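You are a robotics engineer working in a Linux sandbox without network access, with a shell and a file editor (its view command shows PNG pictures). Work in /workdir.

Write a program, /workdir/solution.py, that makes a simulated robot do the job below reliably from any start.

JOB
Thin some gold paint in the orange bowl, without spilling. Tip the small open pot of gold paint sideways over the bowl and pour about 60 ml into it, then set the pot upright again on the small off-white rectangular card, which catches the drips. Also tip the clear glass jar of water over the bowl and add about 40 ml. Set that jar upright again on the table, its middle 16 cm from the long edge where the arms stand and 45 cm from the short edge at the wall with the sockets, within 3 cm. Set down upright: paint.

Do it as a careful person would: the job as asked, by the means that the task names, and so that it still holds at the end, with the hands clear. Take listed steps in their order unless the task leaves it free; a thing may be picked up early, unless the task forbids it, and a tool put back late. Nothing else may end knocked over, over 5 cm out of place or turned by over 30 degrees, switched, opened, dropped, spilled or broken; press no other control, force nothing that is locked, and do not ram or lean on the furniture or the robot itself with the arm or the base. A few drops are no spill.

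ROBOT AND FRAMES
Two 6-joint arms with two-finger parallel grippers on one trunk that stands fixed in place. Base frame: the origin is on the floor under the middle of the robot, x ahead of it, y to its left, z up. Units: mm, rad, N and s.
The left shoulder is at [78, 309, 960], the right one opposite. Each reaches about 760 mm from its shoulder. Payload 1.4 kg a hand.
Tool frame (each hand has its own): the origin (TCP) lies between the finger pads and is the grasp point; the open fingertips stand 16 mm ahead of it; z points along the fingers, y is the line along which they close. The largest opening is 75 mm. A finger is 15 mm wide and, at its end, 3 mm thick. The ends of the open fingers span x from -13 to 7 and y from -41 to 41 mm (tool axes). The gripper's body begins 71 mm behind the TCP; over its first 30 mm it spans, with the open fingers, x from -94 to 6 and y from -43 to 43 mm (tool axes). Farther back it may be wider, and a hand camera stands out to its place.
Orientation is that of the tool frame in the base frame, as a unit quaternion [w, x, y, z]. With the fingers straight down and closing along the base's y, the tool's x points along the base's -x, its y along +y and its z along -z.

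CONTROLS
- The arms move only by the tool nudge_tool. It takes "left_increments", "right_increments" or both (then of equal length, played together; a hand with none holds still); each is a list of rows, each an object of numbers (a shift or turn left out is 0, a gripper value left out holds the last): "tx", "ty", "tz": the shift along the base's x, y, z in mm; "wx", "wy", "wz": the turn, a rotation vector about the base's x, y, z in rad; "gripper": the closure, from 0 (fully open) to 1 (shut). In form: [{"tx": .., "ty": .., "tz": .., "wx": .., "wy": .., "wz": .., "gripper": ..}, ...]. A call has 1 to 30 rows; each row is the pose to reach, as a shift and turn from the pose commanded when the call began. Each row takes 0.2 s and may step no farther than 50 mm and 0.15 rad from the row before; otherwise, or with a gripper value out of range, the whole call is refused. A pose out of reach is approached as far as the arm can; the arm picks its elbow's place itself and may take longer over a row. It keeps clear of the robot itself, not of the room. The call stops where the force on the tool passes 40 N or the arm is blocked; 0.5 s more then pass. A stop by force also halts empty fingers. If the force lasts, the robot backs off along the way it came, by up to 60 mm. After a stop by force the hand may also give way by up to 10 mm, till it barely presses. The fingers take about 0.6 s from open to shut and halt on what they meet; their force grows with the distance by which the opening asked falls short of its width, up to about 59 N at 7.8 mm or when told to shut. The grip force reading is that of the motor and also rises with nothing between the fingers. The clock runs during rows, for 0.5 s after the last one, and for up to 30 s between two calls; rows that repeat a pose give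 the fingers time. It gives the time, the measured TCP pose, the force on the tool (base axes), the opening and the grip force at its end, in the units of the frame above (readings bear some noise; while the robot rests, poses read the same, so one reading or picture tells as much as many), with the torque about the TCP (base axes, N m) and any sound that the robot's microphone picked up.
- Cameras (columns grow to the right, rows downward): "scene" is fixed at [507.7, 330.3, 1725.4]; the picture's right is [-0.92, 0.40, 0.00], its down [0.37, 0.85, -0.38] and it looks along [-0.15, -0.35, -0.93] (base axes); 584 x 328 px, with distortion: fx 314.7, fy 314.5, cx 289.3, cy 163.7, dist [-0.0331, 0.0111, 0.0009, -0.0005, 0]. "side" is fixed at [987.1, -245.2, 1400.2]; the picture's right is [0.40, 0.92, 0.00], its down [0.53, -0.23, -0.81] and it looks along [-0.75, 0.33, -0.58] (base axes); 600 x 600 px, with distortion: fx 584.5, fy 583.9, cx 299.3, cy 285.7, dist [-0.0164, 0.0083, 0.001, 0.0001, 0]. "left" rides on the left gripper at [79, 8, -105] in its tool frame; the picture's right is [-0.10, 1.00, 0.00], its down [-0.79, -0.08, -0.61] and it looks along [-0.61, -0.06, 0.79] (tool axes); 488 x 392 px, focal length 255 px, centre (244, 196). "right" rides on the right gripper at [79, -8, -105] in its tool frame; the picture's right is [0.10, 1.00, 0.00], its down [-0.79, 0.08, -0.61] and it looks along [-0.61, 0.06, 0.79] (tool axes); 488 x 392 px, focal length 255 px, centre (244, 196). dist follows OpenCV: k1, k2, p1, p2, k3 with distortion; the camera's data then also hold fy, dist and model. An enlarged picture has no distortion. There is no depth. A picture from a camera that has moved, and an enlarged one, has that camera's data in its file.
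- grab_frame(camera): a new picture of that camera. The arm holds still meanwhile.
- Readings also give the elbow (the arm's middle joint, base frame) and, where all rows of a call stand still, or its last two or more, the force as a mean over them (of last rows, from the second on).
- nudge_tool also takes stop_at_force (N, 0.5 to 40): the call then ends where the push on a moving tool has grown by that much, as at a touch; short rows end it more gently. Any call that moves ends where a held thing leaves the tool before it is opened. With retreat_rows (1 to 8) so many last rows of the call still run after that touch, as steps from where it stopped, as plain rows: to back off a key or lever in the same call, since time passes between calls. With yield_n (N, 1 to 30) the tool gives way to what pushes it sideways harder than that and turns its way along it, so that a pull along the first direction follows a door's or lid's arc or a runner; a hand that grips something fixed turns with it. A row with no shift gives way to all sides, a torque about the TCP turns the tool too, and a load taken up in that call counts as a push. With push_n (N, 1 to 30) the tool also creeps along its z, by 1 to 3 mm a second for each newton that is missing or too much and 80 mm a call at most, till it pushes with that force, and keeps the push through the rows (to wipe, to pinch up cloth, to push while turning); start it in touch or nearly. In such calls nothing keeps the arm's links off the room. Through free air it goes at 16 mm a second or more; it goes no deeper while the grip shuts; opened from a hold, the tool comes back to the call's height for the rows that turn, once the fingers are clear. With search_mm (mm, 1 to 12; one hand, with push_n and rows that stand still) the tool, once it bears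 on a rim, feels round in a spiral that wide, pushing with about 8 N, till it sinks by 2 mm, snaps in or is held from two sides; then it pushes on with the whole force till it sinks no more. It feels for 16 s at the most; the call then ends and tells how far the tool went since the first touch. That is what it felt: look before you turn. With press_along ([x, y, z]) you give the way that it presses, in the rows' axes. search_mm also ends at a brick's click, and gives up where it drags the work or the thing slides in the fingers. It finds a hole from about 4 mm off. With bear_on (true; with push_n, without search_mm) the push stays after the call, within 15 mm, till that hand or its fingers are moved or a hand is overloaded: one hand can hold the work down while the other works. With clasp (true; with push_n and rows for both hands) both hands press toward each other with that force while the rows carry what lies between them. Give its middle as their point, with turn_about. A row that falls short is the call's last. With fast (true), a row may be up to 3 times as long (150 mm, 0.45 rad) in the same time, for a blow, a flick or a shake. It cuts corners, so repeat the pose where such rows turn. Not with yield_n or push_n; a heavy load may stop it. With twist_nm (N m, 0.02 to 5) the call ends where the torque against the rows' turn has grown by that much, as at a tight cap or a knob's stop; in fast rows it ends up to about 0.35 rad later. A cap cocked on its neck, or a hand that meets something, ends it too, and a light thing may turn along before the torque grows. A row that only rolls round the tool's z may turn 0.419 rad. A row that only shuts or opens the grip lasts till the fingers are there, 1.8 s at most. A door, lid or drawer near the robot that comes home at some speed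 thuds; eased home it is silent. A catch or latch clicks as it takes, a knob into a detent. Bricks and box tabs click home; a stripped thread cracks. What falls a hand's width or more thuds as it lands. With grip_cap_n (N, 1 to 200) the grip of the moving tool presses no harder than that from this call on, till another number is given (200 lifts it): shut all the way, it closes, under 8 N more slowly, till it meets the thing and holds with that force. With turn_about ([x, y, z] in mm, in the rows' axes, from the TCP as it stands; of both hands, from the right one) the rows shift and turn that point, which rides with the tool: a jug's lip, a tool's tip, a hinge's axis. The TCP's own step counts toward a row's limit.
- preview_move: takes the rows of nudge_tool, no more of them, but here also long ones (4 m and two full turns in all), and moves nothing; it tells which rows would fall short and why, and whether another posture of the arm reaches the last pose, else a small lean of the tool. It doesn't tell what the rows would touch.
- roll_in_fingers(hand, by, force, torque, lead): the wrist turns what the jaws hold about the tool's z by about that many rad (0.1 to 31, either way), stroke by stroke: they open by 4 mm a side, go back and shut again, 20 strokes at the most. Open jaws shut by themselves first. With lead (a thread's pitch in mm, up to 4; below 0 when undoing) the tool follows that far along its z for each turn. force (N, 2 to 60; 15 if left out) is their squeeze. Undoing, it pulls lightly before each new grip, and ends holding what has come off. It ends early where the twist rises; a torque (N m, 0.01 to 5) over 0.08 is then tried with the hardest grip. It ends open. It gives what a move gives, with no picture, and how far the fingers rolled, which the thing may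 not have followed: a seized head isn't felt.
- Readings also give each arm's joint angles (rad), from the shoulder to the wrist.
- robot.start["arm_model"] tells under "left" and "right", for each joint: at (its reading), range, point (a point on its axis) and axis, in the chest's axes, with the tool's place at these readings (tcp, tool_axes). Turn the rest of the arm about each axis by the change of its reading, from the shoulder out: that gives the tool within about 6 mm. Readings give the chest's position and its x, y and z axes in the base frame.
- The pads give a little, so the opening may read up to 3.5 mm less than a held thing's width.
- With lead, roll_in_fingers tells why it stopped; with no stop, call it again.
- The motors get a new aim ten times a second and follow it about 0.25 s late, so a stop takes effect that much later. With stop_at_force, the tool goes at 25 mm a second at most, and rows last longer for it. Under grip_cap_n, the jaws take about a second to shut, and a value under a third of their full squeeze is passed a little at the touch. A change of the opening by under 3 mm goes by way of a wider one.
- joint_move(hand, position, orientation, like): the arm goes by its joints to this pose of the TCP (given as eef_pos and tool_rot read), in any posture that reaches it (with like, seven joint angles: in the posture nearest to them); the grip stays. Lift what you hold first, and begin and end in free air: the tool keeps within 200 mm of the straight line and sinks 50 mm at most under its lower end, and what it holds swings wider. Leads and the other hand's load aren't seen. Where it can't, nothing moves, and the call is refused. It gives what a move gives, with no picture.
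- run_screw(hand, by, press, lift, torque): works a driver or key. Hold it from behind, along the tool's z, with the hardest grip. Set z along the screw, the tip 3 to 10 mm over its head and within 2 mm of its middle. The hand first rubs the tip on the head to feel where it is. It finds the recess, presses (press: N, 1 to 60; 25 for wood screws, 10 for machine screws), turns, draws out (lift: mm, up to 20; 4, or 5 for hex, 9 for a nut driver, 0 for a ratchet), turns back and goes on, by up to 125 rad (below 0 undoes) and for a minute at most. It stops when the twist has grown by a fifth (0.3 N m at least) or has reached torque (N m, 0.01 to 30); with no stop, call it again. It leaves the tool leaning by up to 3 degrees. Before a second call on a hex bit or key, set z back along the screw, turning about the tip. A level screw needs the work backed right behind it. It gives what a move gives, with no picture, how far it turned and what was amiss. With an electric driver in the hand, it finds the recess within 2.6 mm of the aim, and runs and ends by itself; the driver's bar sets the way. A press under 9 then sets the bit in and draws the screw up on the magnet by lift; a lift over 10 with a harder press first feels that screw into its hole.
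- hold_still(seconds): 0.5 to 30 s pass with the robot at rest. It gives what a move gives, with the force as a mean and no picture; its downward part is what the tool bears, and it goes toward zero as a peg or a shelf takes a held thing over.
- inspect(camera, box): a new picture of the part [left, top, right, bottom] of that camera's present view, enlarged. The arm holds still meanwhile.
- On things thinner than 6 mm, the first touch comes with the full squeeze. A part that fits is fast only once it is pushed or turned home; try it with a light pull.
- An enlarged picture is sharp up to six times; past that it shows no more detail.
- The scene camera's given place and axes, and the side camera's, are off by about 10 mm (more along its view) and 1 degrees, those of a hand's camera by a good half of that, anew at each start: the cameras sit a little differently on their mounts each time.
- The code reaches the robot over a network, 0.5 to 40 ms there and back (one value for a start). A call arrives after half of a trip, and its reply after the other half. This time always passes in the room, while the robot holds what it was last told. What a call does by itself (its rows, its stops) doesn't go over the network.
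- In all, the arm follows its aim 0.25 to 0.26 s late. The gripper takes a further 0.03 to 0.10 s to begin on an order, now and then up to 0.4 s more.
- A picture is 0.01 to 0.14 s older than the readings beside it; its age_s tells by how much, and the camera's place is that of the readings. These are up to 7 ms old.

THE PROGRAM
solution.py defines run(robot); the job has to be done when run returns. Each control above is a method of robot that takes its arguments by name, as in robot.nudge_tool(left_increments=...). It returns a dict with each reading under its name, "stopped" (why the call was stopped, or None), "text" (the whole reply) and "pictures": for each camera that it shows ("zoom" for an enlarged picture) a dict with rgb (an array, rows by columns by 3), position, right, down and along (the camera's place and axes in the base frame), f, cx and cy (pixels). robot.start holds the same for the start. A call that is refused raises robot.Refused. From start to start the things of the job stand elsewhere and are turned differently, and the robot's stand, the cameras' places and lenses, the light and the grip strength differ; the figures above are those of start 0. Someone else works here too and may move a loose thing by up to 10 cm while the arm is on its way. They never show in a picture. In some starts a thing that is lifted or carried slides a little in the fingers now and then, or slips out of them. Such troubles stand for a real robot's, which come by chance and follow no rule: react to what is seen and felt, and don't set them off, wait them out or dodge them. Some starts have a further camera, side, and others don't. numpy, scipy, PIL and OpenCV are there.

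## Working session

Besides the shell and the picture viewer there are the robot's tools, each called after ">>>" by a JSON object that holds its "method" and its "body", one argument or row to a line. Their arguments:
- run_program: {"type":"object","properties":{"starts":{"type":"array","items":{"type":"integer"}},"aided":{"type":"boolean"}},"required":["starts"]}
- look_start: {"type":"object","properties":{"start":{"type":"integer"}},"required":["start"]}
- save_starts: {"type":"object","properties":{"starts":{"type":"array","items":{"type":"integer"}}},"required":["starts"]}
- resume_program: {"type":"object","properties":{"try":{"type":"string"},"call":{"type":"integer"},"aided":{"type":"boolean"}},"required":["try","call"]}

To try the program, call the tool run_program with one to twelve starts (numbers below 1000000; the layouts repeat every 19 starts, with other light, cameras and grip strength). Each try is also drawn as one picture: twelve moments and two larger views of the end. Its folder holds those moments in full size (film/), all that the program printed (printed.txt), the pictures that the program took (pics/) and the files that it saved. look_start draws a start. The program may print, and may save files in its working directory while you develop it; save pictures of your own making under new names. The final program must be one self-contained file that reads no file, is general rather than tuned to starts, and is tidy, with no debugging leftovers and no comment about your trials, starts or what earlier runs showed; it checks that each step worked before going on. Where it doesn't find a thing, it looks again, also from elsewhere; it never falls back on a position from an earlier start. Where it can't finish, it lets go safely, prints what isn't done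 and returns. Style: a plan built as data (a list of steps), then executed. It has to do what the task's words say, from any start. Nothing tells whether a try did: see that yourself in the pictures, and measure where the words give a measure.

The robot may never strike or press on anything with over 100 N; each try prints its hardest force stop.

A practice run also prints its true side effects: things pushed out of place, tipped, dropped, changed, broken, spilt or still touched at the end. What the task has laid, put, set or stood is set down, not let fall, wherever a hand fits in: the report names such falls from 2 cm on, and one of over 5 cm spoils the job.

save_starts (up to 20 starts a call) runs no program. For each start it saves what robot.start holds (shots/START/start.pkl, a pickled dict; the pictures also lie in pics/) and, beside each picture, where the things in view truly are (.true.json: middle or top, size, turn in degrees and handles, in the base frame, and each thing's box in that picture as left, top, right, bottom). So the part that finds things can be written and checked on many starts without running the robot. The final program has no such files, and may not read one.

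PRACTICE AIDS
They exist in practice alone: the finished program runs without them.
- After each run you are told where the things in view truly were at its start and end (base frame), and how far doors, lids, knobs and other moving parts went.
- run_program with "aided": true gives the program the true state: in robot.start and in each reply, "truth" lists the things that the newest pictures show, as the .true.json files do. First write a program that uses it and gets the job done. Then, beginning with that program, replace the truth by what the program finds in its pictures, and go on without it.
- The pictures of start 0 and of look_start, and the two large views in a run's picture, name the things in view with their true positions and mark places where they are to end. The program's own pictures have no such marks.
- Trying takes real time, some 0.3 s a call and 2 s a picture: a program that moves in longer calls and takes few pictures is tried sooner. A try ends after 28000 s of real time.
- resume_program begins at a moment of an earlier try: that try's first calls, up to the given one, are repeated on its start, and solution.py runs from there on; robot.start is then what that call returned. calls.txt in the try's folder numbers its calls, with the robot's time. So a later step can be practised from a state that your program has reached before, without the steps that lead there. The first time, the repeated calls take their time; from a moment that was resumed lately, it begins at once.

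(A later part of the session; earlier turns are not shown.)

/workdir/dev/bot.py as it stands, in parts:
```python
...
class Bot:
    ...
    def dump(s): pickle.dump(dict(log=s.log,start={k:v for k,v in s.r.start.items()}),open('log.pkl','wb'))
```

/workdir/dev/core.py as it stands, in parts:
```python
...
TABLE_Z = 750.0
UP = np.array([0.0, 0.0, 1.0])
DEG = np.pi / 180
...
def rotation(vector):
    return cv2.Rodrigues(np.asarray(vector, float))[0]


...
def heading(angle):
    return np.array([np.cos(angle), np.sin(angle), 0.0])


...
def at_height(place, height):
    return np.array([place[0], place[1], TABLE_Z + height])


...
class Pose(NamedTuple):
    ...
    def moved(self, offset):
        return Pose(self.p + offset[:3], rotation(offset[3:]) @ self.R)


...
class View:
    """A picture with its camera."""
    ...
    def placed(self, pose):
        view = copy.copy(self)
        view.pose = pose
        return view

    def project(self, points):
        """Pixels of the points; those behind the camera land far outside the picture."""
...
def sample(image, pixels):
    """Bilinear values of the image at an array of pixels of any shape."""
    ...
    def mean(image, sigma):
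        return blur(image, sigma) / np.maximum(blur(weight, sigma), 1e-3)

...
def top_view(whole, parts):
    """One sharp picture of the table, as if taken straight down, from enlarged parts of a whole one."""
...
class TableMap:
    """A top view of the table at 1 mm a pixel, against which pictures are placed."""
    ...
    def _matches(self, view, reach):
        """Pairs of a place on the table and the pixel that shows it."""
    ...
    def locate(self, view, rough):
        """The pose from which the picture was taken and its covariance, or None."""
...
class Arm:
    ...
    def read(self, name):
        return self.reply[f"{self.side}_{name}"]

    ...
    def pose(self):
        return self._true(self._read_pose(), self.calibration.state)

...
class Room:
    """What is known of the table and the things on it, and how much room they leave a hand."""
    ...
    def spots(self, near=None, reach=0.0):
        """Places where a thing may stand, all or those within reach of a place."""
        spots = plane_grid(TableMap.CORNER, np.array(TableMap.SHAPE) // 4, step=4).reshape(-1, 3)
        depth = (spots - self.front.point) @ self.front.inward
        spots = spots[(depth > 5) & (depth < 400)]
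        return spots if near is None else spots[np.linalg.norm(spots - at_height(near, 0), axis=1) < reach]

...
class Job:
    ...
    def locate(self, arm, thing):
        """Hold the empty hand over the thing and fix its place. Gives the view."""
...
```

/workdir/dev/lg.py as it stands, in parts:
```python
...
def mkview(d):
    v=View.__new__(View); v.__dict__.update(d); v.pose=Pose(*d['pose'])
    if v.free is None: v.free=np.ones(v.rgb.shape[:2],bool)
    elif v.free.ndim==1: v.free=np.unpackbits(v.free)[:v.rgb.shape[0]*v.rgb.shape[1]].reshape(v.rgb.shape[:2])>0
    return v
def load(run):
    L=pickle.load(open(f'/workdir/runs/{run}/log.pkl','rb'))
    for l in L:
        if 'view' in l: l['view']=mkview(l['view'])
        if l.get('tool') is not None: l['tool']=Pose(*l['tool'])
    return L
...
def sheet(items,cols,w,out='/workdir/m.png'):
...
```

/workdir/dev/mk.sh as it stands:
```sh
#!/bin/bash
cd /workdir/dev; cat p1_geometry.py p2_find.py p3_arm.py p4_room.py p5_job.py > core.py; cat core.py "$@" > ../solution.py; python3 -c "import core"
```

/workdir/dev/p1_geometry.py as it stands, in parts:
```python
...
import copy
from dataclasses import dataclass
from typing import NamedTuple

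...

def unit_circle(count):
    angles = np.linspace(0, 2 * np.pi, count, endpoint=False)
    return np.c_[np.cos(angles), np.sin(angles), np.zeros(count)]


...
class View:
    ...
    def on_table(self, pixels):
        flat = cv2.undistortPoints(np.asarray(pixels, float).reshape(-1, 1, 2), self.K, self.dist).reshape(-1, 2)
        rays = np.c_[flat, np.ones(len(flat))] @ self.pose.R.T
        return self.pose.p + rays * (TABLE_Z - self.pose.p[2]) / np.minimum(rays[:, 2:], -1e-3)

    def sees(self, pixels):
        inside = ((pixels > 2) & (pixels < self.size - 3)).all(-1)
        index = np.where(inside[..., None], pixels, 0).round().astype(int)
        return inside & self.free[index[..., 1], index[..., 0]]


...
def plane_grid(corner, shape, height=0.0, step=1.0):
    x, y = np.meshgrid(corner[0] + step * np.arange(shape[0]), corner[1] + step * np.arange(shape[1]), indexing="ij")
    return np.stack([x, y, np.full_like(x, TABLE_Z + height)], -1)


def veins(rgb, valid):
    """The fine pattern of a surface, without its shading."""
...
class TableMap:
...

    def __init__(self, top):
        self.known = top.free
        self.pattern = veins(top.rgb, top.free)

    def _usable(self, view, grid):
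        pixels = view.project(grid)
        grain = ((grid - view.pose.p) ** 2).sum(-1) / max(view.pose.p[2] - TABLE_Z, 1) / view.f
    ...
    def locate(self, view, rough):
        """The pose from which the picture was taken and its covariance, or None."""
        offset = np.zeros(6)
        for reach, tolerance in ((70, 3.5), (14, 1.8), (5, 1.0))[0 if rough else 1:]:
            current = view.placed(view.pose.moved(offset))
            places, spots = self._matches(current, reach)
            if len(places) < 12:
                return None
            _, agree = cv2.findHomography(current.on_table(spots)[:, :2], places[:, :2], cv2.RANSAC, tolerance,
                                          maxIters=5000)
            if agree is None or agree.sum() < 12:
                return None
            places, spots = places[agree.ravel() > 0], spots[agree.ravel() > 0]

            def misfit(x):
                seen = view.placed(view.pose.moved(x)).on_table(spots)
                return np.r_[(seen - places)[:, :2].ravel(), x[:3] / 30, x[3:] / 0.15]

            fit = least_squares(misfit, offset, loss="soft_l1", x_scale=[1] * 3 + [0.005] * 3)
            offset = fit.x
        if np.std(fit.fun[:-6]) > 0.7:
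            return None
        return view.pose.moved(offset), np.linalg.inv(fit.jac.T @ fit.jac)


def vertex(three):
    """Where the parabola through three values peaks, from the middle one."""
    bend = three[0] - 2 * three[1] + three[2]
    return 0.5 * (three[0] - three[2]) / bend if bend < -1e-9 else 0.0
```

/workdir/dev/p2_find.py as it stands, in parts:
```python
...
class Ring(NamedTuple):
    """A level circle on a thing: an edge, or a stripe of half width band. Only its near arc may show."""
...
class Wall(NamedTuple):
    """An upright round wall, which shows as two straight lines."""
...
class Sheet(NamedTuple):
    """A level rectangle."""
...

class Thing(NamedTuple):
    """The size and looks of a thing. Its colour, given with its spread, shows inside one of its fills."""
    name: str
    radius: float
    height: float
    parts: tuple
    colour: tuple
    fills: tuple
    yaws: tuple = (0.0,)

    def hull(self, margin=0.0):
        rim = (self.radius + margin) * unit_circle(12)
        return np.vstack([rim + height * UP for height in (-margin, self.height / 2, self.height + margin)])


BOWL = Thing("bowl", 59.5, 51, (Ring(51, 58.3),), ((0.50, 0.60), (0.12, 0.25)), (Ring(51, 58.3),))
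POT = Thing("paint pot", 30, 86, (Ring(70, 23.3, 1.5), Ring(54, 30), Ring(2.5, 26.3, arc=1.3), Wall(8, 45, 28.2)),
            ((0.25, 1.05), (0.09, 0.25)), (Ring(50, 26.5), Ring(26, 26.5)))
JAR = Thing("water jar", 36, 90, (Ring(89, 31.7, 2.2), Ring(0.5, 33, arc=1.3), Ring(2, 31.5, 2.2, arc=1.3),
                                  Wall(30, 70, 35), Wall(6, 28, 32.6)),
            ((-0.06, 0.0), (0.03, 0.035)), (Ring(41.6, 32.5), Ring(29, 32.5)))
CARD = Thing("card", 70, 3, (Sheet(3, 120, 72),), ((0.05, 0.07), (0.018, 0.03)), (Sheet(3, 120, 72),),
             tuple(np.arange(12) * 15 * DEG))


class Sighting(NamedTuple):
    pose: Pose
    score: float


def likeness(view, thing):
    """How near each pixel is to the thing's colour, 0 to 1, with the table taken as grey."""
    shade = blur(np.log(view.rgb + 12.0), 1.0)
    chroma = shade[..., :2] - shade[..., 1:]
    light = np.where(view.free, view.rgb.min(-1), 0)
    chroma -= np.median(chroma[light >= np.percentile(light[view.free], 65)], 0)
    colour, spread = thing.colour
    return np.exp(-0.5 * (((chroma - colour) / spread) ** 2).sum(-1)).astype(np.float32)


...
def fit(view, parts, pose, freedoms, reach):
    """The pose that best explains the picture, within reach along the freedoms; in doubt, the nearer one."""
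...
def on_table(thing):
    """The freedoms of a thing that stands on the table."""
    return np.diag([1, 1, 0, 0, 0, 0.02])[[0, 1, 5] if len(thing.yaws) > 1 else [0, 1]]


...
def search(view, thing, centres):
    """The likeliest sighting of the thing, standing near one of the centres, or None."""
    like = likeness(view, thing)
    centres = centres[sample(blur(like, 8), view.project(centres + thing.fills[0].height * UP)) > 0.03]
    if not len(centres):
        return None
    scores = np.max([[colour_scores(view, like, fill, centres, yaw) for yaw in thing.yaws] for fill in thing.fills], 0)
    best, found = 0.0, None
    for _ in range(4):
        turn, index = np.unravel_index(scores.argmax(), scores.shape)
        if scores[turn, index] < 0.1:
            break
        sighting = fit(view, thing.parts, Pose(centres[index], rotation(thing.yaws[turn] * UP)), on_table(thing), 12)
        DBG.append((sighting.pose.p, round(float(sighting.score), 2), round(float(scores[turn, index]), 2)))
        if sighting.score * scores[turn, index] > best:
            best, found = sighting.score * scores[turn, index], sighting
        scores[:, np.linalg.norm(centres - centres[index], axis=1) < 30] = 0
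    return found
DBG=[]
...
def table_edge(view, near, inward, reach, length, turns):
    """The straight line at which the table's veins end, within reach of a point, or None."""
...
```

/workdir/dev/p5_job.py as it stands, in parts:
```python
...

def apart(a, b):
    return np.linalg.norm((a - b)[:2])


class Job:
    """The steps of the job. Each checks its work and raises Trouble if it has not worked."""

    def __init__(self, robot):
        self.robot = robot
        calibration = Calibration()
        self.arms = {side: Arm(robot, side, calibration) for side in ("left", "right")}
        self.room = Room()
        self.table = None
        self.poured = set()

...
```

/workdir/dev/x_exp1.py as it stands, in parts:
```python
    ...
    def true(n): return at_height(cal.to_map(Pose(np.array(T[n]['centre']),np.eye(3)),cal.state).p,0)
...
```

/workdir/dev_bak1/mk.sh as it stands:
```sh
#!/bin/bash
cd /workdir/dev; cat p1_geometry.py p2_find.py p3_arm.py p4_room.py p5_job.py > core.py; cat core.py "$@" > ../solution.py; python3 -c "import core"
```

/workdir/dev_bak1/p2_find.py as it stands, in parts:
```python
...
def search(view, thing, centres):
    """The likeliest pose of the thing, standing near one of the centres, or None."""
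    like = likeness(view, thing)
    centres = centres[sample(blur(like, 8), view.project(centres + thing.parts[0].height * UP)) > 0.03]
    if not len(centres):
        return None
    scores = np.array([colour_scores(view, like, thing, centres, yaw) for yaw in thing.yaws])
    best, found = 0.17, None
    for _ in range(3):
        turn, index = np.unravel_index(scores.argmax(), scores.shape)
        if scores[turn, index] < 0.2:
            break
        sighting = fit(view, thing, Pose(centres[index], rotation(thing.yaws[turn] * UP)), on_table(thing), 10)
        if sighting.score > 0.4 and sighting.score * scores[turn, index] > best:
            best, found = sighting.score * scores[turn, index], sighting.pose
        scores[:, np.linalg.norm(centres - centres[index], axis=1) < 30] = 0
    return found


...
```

```bash
cd /workdir/dev; sed -i 's/(Ring(70, 23.3, 1.5), Ring(54, 30), Ring(2.5, 26.3, arc=1.3), Wall(8, 45, 28.2))/(Ring(70, 23.3, 1.5), Ring(2.5, 26.3, arc=1.3), Wall(8, 45, 28.2))/' p2_find.py; ./mk.sh; cat > mk_tops.py <<'E'
from lg import *
import json,glob,os
out=[]
def truth(s):
    T={t['name']:t['centre'][:2] for t in json.load(open(f'../shots/{s}/pics/000_scene.true.json'))['things']}; return T
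for s in range(20,32):
    L=load(f'008_start{s}'); top=top_view(L[0]['view'],[l['view'] for l in L if l['tag']=='tile']); T=truth(s); T.update({t['name']:t['centre'][:2] for t in L[0]['truth']})
    out.append((f'8_{s}',top,T))
for run in sorted(glob.glob('../runs/009_*')+glob.glob('../runs/010_*')):
    run=os.path.basename(run); L=load(run); s=int(run.split('start')[1]); k=0
    for l in L:
        if l['tag']=='top' and k<2:
            T=truth(s); T.update({t['name']:t['centre'][:2] for t in l['truth']}); 
            if k: 
                P=[x for x in L if x.get('truth') and x['t']<=l['t']]
                for x in P: T.update({t['name']:t['centre'][:2] for t in x['truth']})
            out.append((f'{run[1:3]}_{s}_{k}',l['view'],T)); k+=1
pickle.dump([(n,dict(vars(v),pose=tuple(v.pose)),T) for n,v,T in out],open('tops.pkl','wb'))
E
python3 mk_tops.py; cat > t_scene.py <<'E'
from lg import *
import sys,core
np.set_printoptions(precision=0,suppress=True,linewidth=170)
N={'poster paint jar':POT,'bead bowl':BOWL,'cardboard gift tag':CARD,'rinsing jar':JAR}
for n,d,T in pickle.load(open('tops.pkl','rb'))[int(sys.argv[1])::2]:
    top=mkview(d); room=Room(); room.front=table_edge(top, at_height((380, -100), 0), heading(0), 190, 900, np.arange(-12, 12.1, 0.5) * DEG); out=[]; off=None
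    for k,th in list(N.items())[1::-1]+list(N.items())[2:]:
        core.DBG.clear(); r=search(top,th,room.spots()); tr=np.array(T[k])
        if off is None: off=r.pose.p[:2]-tr
        good=[x for x in core.DBG if np.linalg.norm(x[0][:2]-tr-off)<22]; bad=sorted([x for x in core.DBG if np.linalg.norm(x[0][:2]-tr-off)>=22],key=lambda x:-x[1]*x[2])
        out.append(f"{th.name[:4]} "+(f'{good[0][1]:.2f}/{good[0][2]:.2f}' if good else 'MISSED   ')+(f' ({bad[0][1]:.2f}/{bad[0][2]:.2f})' if bad else ' '*12))
    print(n.ljust(8),' | '.join(out),flush=True)
E
python3 t_scene.py 0 > /tmp/j.txt & python3 t_scene.py 1; wait; cat /tmp/j.txt
```

```text
Traceback (most recent call last):
  File "/workdir/dev/mk_tops.py", line 7, in <module>
    L=load(f'008_start{s}'); top=top_view(L[0]['view'],[l['view'] for l in L if l['tag']=='tile']); T=truth(s); T.update({t['name']:t['centre'][:2] for t in L[0]['truth']})
                                                                                                      ~~~~~^^^
  File "/workdir/dev/mk_tops.py", line 5, in truth
    T={t['name']:t['centre'][:2] for t in json.load(open(f'../shots/{s}/pics/000_scene.true.json'))['things']}; return T
                 ~^^^^^^^^^^
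KeyError: 'centre'
Traceback (most recent call last):
  File "/workdir/dev/t_scene.py", line 5, in <module>
    for n,d,T in pickle.load(open('tops.pkl','rb'))[int(sys.argv[1])::2]:
                             ~~~~^^^^^^^^^^^^^^^^^
FileNotFoundError: [Errno 2] No such file or directory: 'tops.pkl'
Traceback (most recent call last):
  File "/workdir/dev/t_scene.py", line 5, in <module>
    for n,d,T in pickle.load(open('tops.pkl','rb'))[int(sys.argv[1])::2]:
                             ~~~~^^^^^^^^^^^^^^^^^
FileNotFoundError: [Errno 2] No such file or directory: 'tops.pkl'
```

```bash
cd /workdir/dev; sed -i "s/t\['centre'\]\[:2\]/t.get('centre',t.get('top'))[:2]/g" mk_tops.py; python3 mk_tops.py && (python3 t_scene.py 0 > /tmp/j.txt & python3 t_scene.py 1; wait; cat /tmp/j.txt)
```

```text
8_21     bowl 0.98/0.84 (0.53/0.35) | pain 0.55/0.92 (0.37/0.31) | card 0.91/0.92 (0.44/0.46) | wate 0.76/0.73 (0.15/0.15)
8_23     bowl 0.98/0.85 (0.63/0.37) | pain 0.52/0.71 (0.40/0.27) | card 0.88/0.78 (0.41/0.51) | wate 0.75/0.49 (0.31/0.31)
8_25     bowl 0.99/0.79 (0.44/0.37) | pain 0.63/0.75 (0.21/0.17) | card 0.92/0.92 (0.53/0.41) | wate 0.74/0.57 (0.21/0.28)
8_27     bowl 0.98/0.83 (0.55/0.35) | pain 0.51/0.93 (0.40/0.30) | card 0.95/0.90 (0.49/0.45) | wate 0.74/0.76 (0.30/0.29)
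8_29     bowl 0.98/0.86 (0.47/0.33) | pain 0.61/0.92             | card 0.88/0.90 (0.42/0.43) | wate 0.73/0.67 (0.27/0.23)
8_31     bowl 0.98/0.80 (0.51/0.32) | pain 0.68/0.80 (0.36/0.34) | card 0.88/0.93 (0.45/0.45) | wate 0.82/0.67 (0.01/0.14)
09_21_0  bowl 0.98/0.84 (0.59/0.35) | pain 0.57/0.92 (0.35/0.32) | card 0.91/0.93 (0.59/0.42) | wate 0.77/0.72 (0.06/0.16)
09_28_0  bowl 0.99/0.77 (0.48/0.26) | pain 0.57/0.78 (-0.09/0.10) | card 0.87/0.94 (0.38/0.44) | wate 0.75/0.79 (0.07/0.24)
10_0_1   bowl 0.97/0.55 (0.16/0.12) | pain 0.67/0.86 (0.36/0.49) | card 0.79/0.55 (0.36/0.28) | wate 0.69/0.64 (0.29/0.21)
10_2_0   bowl 0.99/0.85 (0.58/0.27) | pain 0.78/0.77 (0.36/0.16) | card 0.89/0.93 (0.56/0.58) | wate 0.71/0.37 (0.08/0.18)
10_4_0   bowl 0.98/0.81 (0.53/0.33) | pain 0.61/0.68 (-0.04/0.11) | card 0.84/0.88 (0.40/0.43) | wate 0.86/0.70 (0.07/0.31)
10_7_0   bowl 0.99/0.83 (0.62/0.26) | pain 0.69/0.80             | card 0.88/0.85 (0.32/0.39) | wate 0.74/0.76 (-0.01/0.16)
10_9_0   bowl 0.98/0.84 (0.48/0.35) | pain 0.72/0.87 (0.45/0.28) | card 0.86/0.89 (0.40/0.43) | wate 0.67/0.63 (0.29/0.15)
8_20     bowl 0.98/0.83 (0.56/0.33) | pain 0.61/0.96 (0.33/0.23) | card 0.88/0.83 (0.31/0.57) | wate 0.68/0.72 (-0.00/0.14)
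8_22     bowl 0.99/0.81             | pain 0.71/0.96 (0.31/0.35) | card 0.87/0.90 (0.40/0.44) | wate 0.63/0.59 (0.41/0.27)
8_24     bowl 0.98/0.82 (0.50/0.32) | pain 0.77/0.88 (0.30/0.21) | card 0.85/0.89 (0.28/0.43) | wate 0.65/0.68 (0.35/0.26)
8_26     bowl 0.99/0.80 (0.64/0.27) | pain 0.72/0.72             | card 0.78/0.89 (0.29/0.42) | wate 0.77/0.78 (0.07/0.21)
8_28     bowl 0.99/0.77 (0.48/0.25) | pain 0.58/0.79             | card 0.82/0.94 (0.06/0.44) | wate 0.75/0.79 (0.21/0.24)
8_30     bowl 0.98/0.82 (0.52/0.28) | pain 0.71/0.77 (0.35/0.57) | card 0.90/0.94 (0.30/0.51) | wate 0.74/0.55 (0.10/0.29)
09_0_0   bowl 0.98/0.85 (0.50/0.32) | pain 0.59/0.75 (0.35/0.51) | card 0.89/0.91 (0.25/0.44) | wate 0.74/0.69 (0.29/0.26)
09_26_0  bowl 0.99/0.79 (0.58/0.26) | pain 0.73/0.73             | card 0.81/0.80 (0.32/0.42) | wate 0.76/0.77 (0.06/0.29)
10_0_0   bowl 0.98/0.85 (0.50/0.32) | pain 0.59/0.75 (0.35/0.51) | card 0.89/0.91 (0.36/0.45) | wate 0.74/0.70 (0.30/0.27)
10_13_0  bowl 0.98/0.88 (0.54/0.30) | pain 0.57/0.68             | card 0.78/0.84 (0.18/0.42) | wate 0.68/0.72 (0.21/0.18)
10_2_1   bowl 0.99/0.85 (0.57/0.32) | pain 0.60/0.35 (0.18/0.46) | card 0.71/0.61 (0.45/0.42) | wate 0.71/0.37 (0.09/0.18)
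10_4_1   bowl 0.98/0.81 (0.53/0.33) | pain 0.59/0.60 (0.20/0.44) | card 0.71/0.69 (0.37/0.37) | wate 0.86/0.71 (0.26/0.21)
10_7_1   bowl 0.99/0.59 (0.45/0.11) | pain MISSED    (0.27/0.45) | card 0.71/0.73 (0.34/0.50) | wate 0.74/0.75 (0.05/0.21)
```

```bash
cd /workdir/dev; cat > walls.py <<'E'
from lg import *
import glob,os,json
def wall_cases(pats=('009_*','010_*')):
    out=[]
    for run in sorted(sum([glob.glob('/workdir/runs/'+p) for p in pats],[])):
        run=os.path.basename(run); L=load(run); s=int(run.split('start')[1])%19
        T={t['name']:np.array(t.get('centre',t.get('top')),float) for t in json.load(open(f'../shots/{s}/pics/000_scene.true.json'))['things']}
        top=L[0]['view']; front=table_edge(top, at_height((380, -100), 0), heading(0), 190, 900, np.arange(-12, 12.1, 0.5) * DEG); inward=np.cross(UP,front.inward)
        P=L[1]['places']; ref=P['water jar'][0]; true=ref+inward*(T['craft table front'][1]-750-T['rinsing jar'][1]); true=true+front.inward*((front.point-true)@front.inward+110)
        out.append((run,top,[l['view'] for l in L if l['tag']=='find_wall'][1:],true,inward,front))
    return out
if __name__=='__main__':
    it=[]
    for run,top,vs,true,inward,front in wall_cases()[:]:
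        if run in('010_start0',): continue
        d=np.arange(-60,60,0.5); a=np.arange(-130,230,0.5); G=true+d[:,None,None]*inward+a[:,None]*front.inward
        for v in (vs[0],top):
            im=sample(v.rgb,v.project(G)); im[120,::12]=im[120,1::12]=im[120,2::12]=(255,0,0); it.append((run[2:],im))
    sheet(it,2,720)
E
python3 walls.py
```

```text
(no output)
```

View /workdir/m.png

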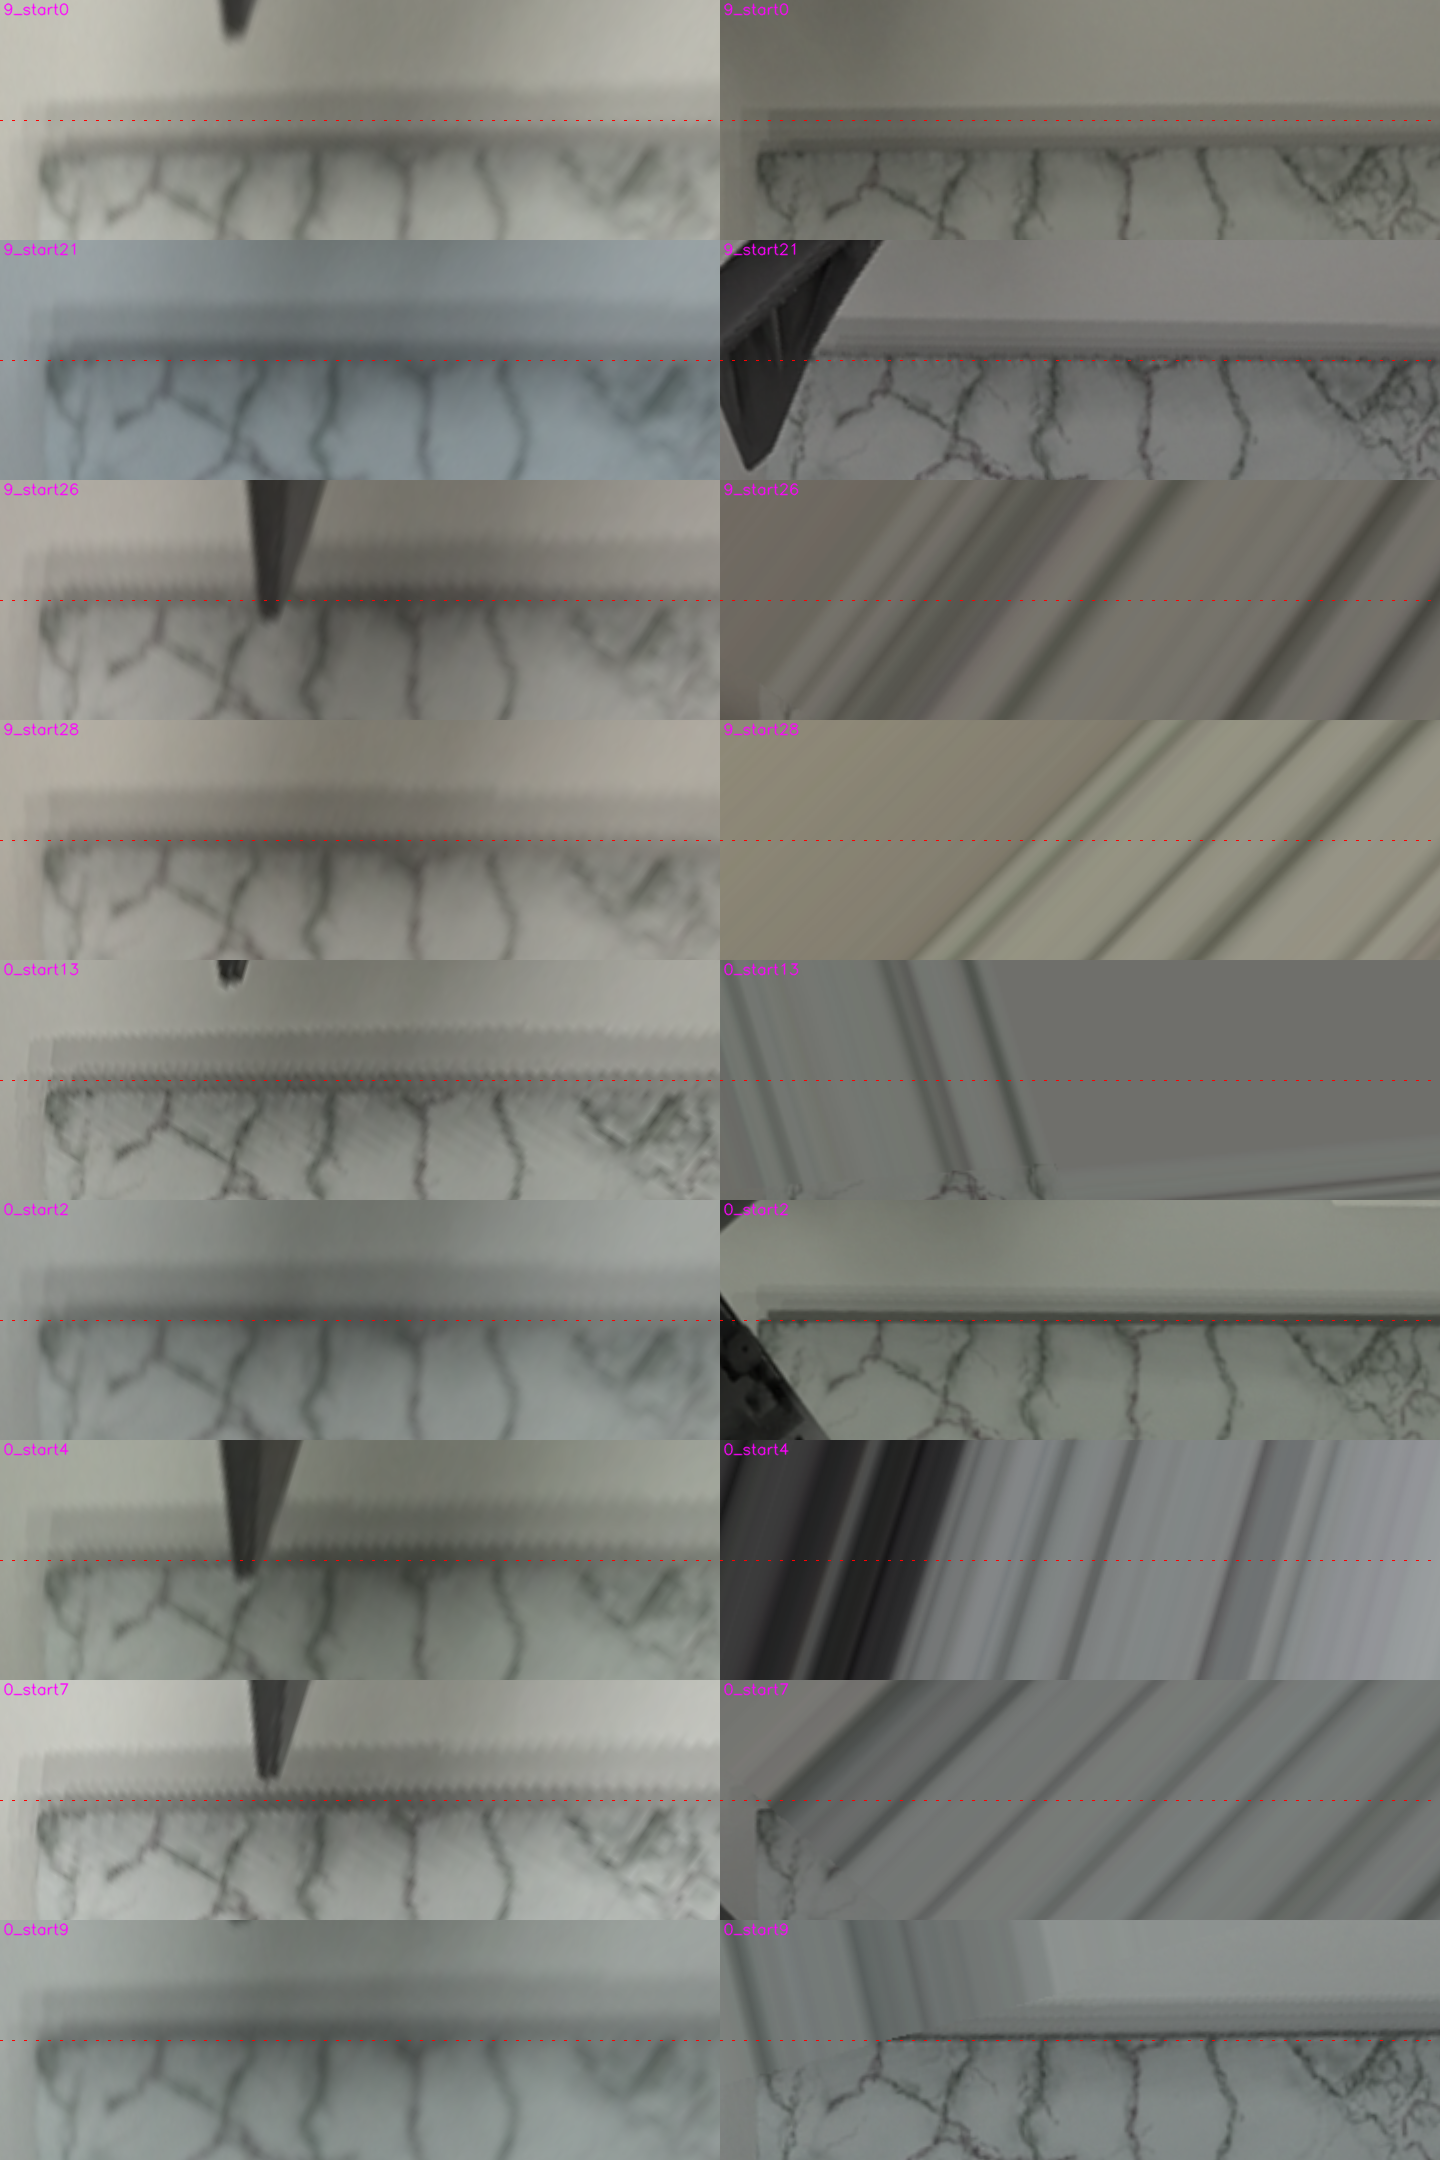

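```bash
cd /workdir/dev; cat > t_level.py <<'E'
from lg import *
import glob,os,json,sys
np.set_printoptions(precision=2,suppress=True,linewidth=220)
def pairs(table,v):
    f=table.locate(v,True)
    if f is None: return None
    v=v.placed(f[0]); places,spots=table._matches(v,4); ok=np.linalg.norm(v.on_table(spots)-places,axis=1)<2.0
    return v,places[ok],spots[ok]
def level(eye,P):
    def fix(pl,x):
        rays=(pl-eye)@rotation([x[0],x[1],0]).T; return eye+rays*(TABLE_Z-eye[2])/rays[:,2:]
    def mis(x): return np.concatenate([(v.placed(v.pose.moved(x[2+6*k:8+6*k])).on_table(s)-fix(pl,x))[:,:2].ravel() for k,(v,pl,s) in enumerate(P)]+[x[:2]/0.02])
    r=least_squares(mis,np.zeros(2+6*len(P)),loss='soft_l1',f_scale=0.5,x_scale=[0.005]*2+([1]*3+[0.005]*3)*len(P)); return r.x[:2],lambda pl:fix(pl,r.x)
for run in sorted(glob.glob('../runs/009_*')+glob.glob('../runs/010_*'))[int(sys.argv[1])::2]:
    run=os.path.basename(run); L=load(run); s=int(run.split('start')[1]); top=L[0]['view']; table=TableMap(top); eye=top.pose.p
    S=pickle.load(open(f'../shots/{s}/start.pkl','rb'))
    st=[pairs(table,View(S['pictures'][k])) for k in ('left','right')]; wl=[pairs(table,l['view']) for l in L[1:4]]; far=[pairs(table,l['view']) for l in L if l['tag'].endswith('look_down')][:8]
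    T={t['name']:np.array(t.get('centre',t.get('top')),float) for t in json.load(open(f'../shots/{s}/pics/000_scene.true.json'))['things']}
    M=np.array([L[1]['places'][k][0] for k in ('bowl','paint pot','water jar','card')]); Tr=np.array([T[k] for k in ('bead bowl','poster paint jar','rinsing jar','cardboard gift tag')])
    print(run,'eye',eye.round(),end=' ')
    for nm,P in (('start',st),('park',wl[:1]),('wall',wl),('far',far),('st+wall',st+wl)):
        P=[p for p in P if p]; 
        if P: x,fix=level(eye,P); print(nm,len(P),x/DEG,end=' ')
    print('off',(M-Tr)[:,:2].mean(0).round(),'->',(fix(M)-Tr)[:,:2].mean(0).round(),'y-scale%',(100*np.polyfit(Tr[:,1],(M-Tr)[:,1],1)[0]).round(1),'->',(100*np.polyfit(Tr[:,1],(fix(M)-Tr)[:,1],1)[0]).round(1),flush=True)
E
python3 t_level.py 0 > /tmp/j.txt & python3 t_level.py 1; wait; cat /tmp/j.txt
```

```text
009_start21 eye [ 414.  233. 1760.] start 2 [-0.31 -0.41] park 1 [-0.05 -0.32] wall 3 [-0.08 -0.32] far 8 [-0.31 -0.52] st+wall 5 [-0.14 -0.33] off [-6. 11.] -> [-0.  8.] y-scale% 1.8 -> 1.9
009_start28 eye [ 544. -220. 1738.] start 2 [0.64 0.68] park 1 [0.33 0.01] wall 3 [ 0.45 -0.14] far 8 [0.63 0.51] st+wall 5 [0.67 0.62] off [  9. -21.] -> [-1. -8.] y-scale% -0.5 -> -0.1
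010_start13 eye [ 615.  -21. 1740.] start 2 [-0.48 -0.24] park 1 [-0.2  -0.17] wall 3 [-0.25 -0.2 ] far 8 [-0.41 -0.37] st+wall 5 [-0.42 -0.24] off [-8. -1.] -> [-4. -8.] y-scale% 1.5 -> 1.4
010_start4 eye [ 441. -236. 2108.] start 2 [0.09 1.15] park 1 [-0.    0.76] wall 3 [-0.42  0.42] far 6 [0.1  1.11] st+wall 5 [0.09 1.13] off [ 29. -13.] -> [  2. -11.] y-scale% 0.2 -> 0.2
010_start9 eye [ 468.  198. 1795.] start 2 [0.85 0.59] park 1 [0.67 0.55] wall 3 [0.38 0.59] far 8 [0.57 0.46] st+wall 5 [0.48 0.51] off [ -2. -11.] -> [-11.  -1.] y-scale% -0.8 -> -1.1
009_start0 eye [ 508.  330. 1725.] start 2 [-0.68  0.23] park 1 [-0.41  0.23] wall 3 [-0.68  0.3 ] far 8 [-0.7   0.19] st+wall 5 [-0.67  0.27] off [ 6. 13.] -> [0. 0.] y-scale% -1.0 -> -0.2
009_start26 eye [ 531. -308. 2098.] start 2 [0.49 0.56] park 1 [0.52 0.35] wall 3 [0.64 0.4 ] far 8 [0.48 0.75] st+wall 5 [0.53 0.51] off [ 15. -28.] -> [  2. -14.] y-scale% -1.1 -> -0.8
010_start0 eye [ 508.  330. 1725.] start 2 [-0.68  0.23] park 1 [-0.42  0.24] wall 3 [-0.68  0.31] far 8 [-0.73  0.2 ] st+wall 5 [-0.67  0.28] off [ 6. 13.] -> [0. 0.] y-scale% -1.0 -> -0.2
010_start2 eye [ 577.   65. 2088.] start 2 [ 0.46 -0.95] park 1 [ 0.5  -0.88] wall 3 [ 0.49 -0.85] far 8 [ 0.56 -1.  ] st+wall 5 [ 0.48 -0.9 ] off [-22. -20.] -> [-1. -9.] y-scale% -0.6 -> -0.8
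010_start7 eye [ 516. -216. 2101.] start 2 [-0.64  0.48] park 1 [-0.42  0.33] wall 3 [-0.31  0.37] far 8 [-0.64  0.41] st+wall 5 [-0.61  0.46] off [ 8. 17.] -> [-3.  2.] y-scale% 0.6 -> 0.4
```

```bash
cd /workdir/dev; python3 - <<'E'
s=open('p1_geometry.py').read()
s=s.replace("from dataclasses import dataclass\n","")
s=s.replace('''    def __init__(self, top):
        self.known = top.free
        self.pattern = veins(top.rgb, top.free)
''','''    def __init__(self, top):
        self.eye = top.pose.p
        pixels = top.project(plane_grid(self.CORNER, self.SHAPE))
        self.known = top.sees(pixels)
        self.pattern = veins(sample(top.rgb, pixels), self.known)
''')
s=s.replace('''        return view.pose.moved(offset), np.linalg.inv(fit.jac.T @ fit.jac)
''','''        return view.pose.moved(offset), np.linalg.inv(fit.jac.T @ fit.jac)

    def lean(self, views):
        """The turn of the top view's camera that makes the map agree in shape with these pictures."""
        sets = []
        for view in views:
            found = self.locate(view, rough=True)
            if found is not None:
                view = view.placed(found[0])
                sets.append((view, *self._matches(view, 4)))

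        def misfit(x):
            errors = [x[:2] / 0.02]
            for (view, places, spots), offset in zip(sets, x[2:].reshape(-1, 6)):
                rays = (places - self.eye) @ rotation([*x[:2], 0]).T
                errors.append((view.placed(view.pose.moved(offset)).on_table(spots) - meet_table(self.eye, rays)).ravel())
            return np.concatenate(errors)

        best = least_squares(misfit, np.zeros(2 + 6 * len(sets)), loss="cauchy", f_scale=0.7, x_scale="jac")
        return np.array([0, 0, 0, *best.x[:2], 0])
''')
s=s.replace('''        rays = np.c_[flat, np.ones(len(flat))] @ self.pose.R.T
        return self.pose.p + rays * (TABLE_Z - self.pose.p[2]) / np.minimum(rays[:, 2:], -1e-3)
''','''        return meet_table(self.pose.p, np.c_[flat, np.ones(len(flat))] @ self.pose.R.T)
''')
s=s.replace('''def unit_circle(''','''def apart(a, b):
    return np.linalg.norm((a - b)[:2])


def meet_table(eye, rays):
    return eye + rays * (TABLE_Z - eye[2]) / np.minimum(rays[:, 2:], -1e-3)


def unit_circle(''')
open('p1_geometry.py','w').write(s.rstrip()+'\n')

s=open('p2_find.py').read()
a=s.index('class Thing'); b=s.index('class Sighting')
s=s[:a]+'''class Thing(NamedTuple):
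    """The size and looks of a thing: its outline, the score that proves it, and the colour inside one of its fills."""
    name: str
    radius: float
    height: float
    parts: tuple
    proof: float
    colour: tuple
    colour_spread: tuple
    fills: tuple
    yaws: tuple = (0.0,)

    def hull(self, margin=0.0):
        rim = (self.radius + margin) * unit_circle(12)
        return np.vstack([rim + height * UP for height in (-margin, self.height / 2, self.height + margin)])


BOWL = Thing("bowl", 59.5, 51, (Ring(51, 58.3),), 0.7, (0.50, 0.60), (0.12, 0.25), (Ring(51, 58.3),))
POT = Thing("paint pot", 30, 86, (Ring(70, 23.3, 1.5), Ring(2.5, 26.3, arc=1.3), Wall(8, 45, 28.2)), 0.46,
            (0.25, 1.05), (0.09, 0.25), (Ring(50, 26.5), Ring(26, 26.5)))
JAR = Thing("water jar", 36, 90, (Ring(89, 31.7, 2.2), Ring(0.5, 33, arc=1.3), Ring(2, 31.5, 2.2, arc=1.3),
                                  Wall(30, 70, 35), Wall(6, 28, 32.6)), 0.32,
            (-0.06, 0.0), (0.03, 0.035), (Ring(41.6, 32.5), Ring(29, 32.5)))
CARD = Thing("card", 70, 3, (Sheet(3, 120, 72),), 0.6, (0.05, 0.07), (0.018, 0.03), (Sheet(3, 120, 72),),
             tuple(np.arange(12) * 15 * DEG))
THINGS = (BOWL, POT, JAR, CARD)


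'''+s[b:]
s=s.replace('''    colour, spread = thing.colour
    return np.exp(-0.5 * (((chroma - colour) / spread) ** 2).sum(-1)).astype(np.float32)''','''    return np.exp(-0.5 * (((chroma - thing.colour) / thing.colour_spread) ** 2).sum(-1)).astype(np.float32)''')
s=s.replace('''        DBG.append((sighting.pose.p, round(float(sighting.score), 2), round(float(scores[turn, index]), 2)))
        if sighting.score * scores[turn, index] > best:
            best, found = sighting.score * scores[turn, index], sighting
''','''        if sighting.score > thing.proof and sighting.score * scores[turn, index] > best:
            best, found = sighting.score * scores[turn, index], sighting.pose
''').replace('DBG=[]\n','\n').replace("The likeliest sighting of","The likeliest pose of").replace("best, found = 0.0, None","best, found = 0.14, None")
open('p2_find.py','w').write(s)
s=open('p5_job.py').read()
s=s.replace('''def apart(a, b):
    return np.linalg.norm((a - b)[:2])


''','')
open('p5_job.py','w').write(s)
E
./mk.sh; cat > t_wall2.py <<'E'
from lg import *
import glob,os,json,sys
np.set_printoptions(precision=1,suppress=True,linewidth=220)
out=[]
for run in sorted(glob.glob('../runs/008_*')+glob.glob('../runs/009_*')+glob.glob('../runs/010_*'))[int(sys.argv[1])::2]:
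    run=os.path.basename(run); L=load(run); s=int(run.split('start')[1])
    if run.startswith('008'):
        top=top_view(L[0]['view'],[l['view'] for l in L if l['tag']=='tile']); W=[l['view'] for l in L if 'wall' in l['tag']]
    else: top=L[0]['view']; W=[l['view'] for l in L if l['tag']=='find_wall'][1:]
    S=pickle.load(open(f'../shots/{s}/start.pkl','rb'))
    lean=TableMap(top).lean([View(S['pictures'][k]) for k in ('left','right')]); top=top.placed(top.pose.moved(lean)); table=TableMap(top)
    T={t['name']:np.array(t.get('centre',t.get('top')),float) for t in json.load(open(f'../shots/{s%19}/pics/000_scene.true.json'))['things']}
    room=Room(); room.front=front=table_edge(top, at_height((380, -100), 0), heading(0), 190, 900, np.arange(-12, 12.1, 0.5) * DEG); inward=np.cross(UP,front.inward)
    F={k:search(top,th,room.spots()) for k,th in (('rinsing jar',JAR),('bead bowl',BOWL),('cardboard gift tag',CARD))}
    M=np.array([F[k].p for k in F]); Tr=np.array([T[k] for k in F]); sc=np.polyfit(Tr[:,1],M@inward,1)[0]
    ref=F['rinsing jar'].p; true=ref+inward*sc*(T['craft table front'][1]-750-T['rinsing jar'][1]); true=true+front.inward*((front.point-true)@front.inward+110)
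    V=[]
    for v in W:
        f=table.locate(v,True)
        if f: V.append(v.placed(f[0]))
    e=[table_edge(v,true+13*inward,inward,220,190,[0]) for v in V]
    print(run,lean[3:5]/DEG,'scale %.3f'%sc,'front err %.1f'%((front.point-ref)@front.inward-(T['craft table front'][0]-125-T['rinsing jar'][0])*sc),[None if x is None else round(float((x.point-true)@inward)) for x in e],flush=True)
    out.append((run,[dict(vars(v),pose=tuple(v.pose)) for v in V],true,inward,dict(vars(top),pose=tuple(top.pose)),ref,(T['craft table front'][0]-125-T['rinsing jar'][0])*sc))
pickle.dump(out,open('walls%s.pkl'%sys.argv[1],'wb'))
E
python3 t_wall2.py 0 > /tmp/j.txt & python3 t_wall2.py 1; wait; cat /tmp/j.txt
```

```text
008_start21 [-0.3 -0.4] scale 1.019 front err 1.3 [-3, -5]
008_start23 [0.4 0.9] scale 1.009 front err -0.5 [-5, 7]
008_start25 [ 0.4 -1.2] scale 0.990 front err 0.4 [-5, -8]
008_start27 [-0.1 -0. ] scale 1.010 front err 0.9 [-3, 5]
008_start29 [ 0.4 -0.1] scale 1.005 front err 1.1 [-5, -7]
008_start31 [-1.1 -0.3] scale 1.002 front err 2.2 [1, -3]
009_start21 [-0.3 -0.4] scale 1.020 front err 0.5 [-4, -2]
009_start28 [0.6 0.8] scale 0.996 front err -0.9 [-2, -3]
010_start13 [-0.5 -0.2] scale 1.005 front err 0.6 [-7, -6]
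010_start4 [0.1 1.2] scale 1.002 front err 0.4 [-4, -4]
010_start9 [0.9 0.6] scale 0.992 front err 0.8 [-2, -1]
008_start20 [-0.9 -1. ] scale 0.988 front err 2.1 [9, -5]
008_start22 [ 0.3 -1.1] scale 0.981 front err 0.6 [1, -10]
008_start24 [ 0.3 -0.6] scale 0.997 front err 0.8 [-4, -6]
008_start26 [0.5 0.5] scale 0.995 front err 1.2 [4, -8]
008_start28 [0.7 0.8] scale 0.999 front err 0.5 [-4, -3]
008_start30 [ 0.3 -0.8] scale 1.017 front err -2.5 [-4, 6]
009_start0 [-0.7  0.2] scale 0.998 front err 0.9 [9, -2]
009_start26 [0.5 0.6] scale 0.995 front err 2.0 [5, -7]
010_start0 [-0.7  0.2] scale 0.998 front err 1.1 [9, 9]
010_start2 [ 0.5 -0.9] scale 0.989 front err 1.0 [-8, -7]
010_start7 [-0.7  0.5] scale 1.001 front err -0.2 [5, 5]
```

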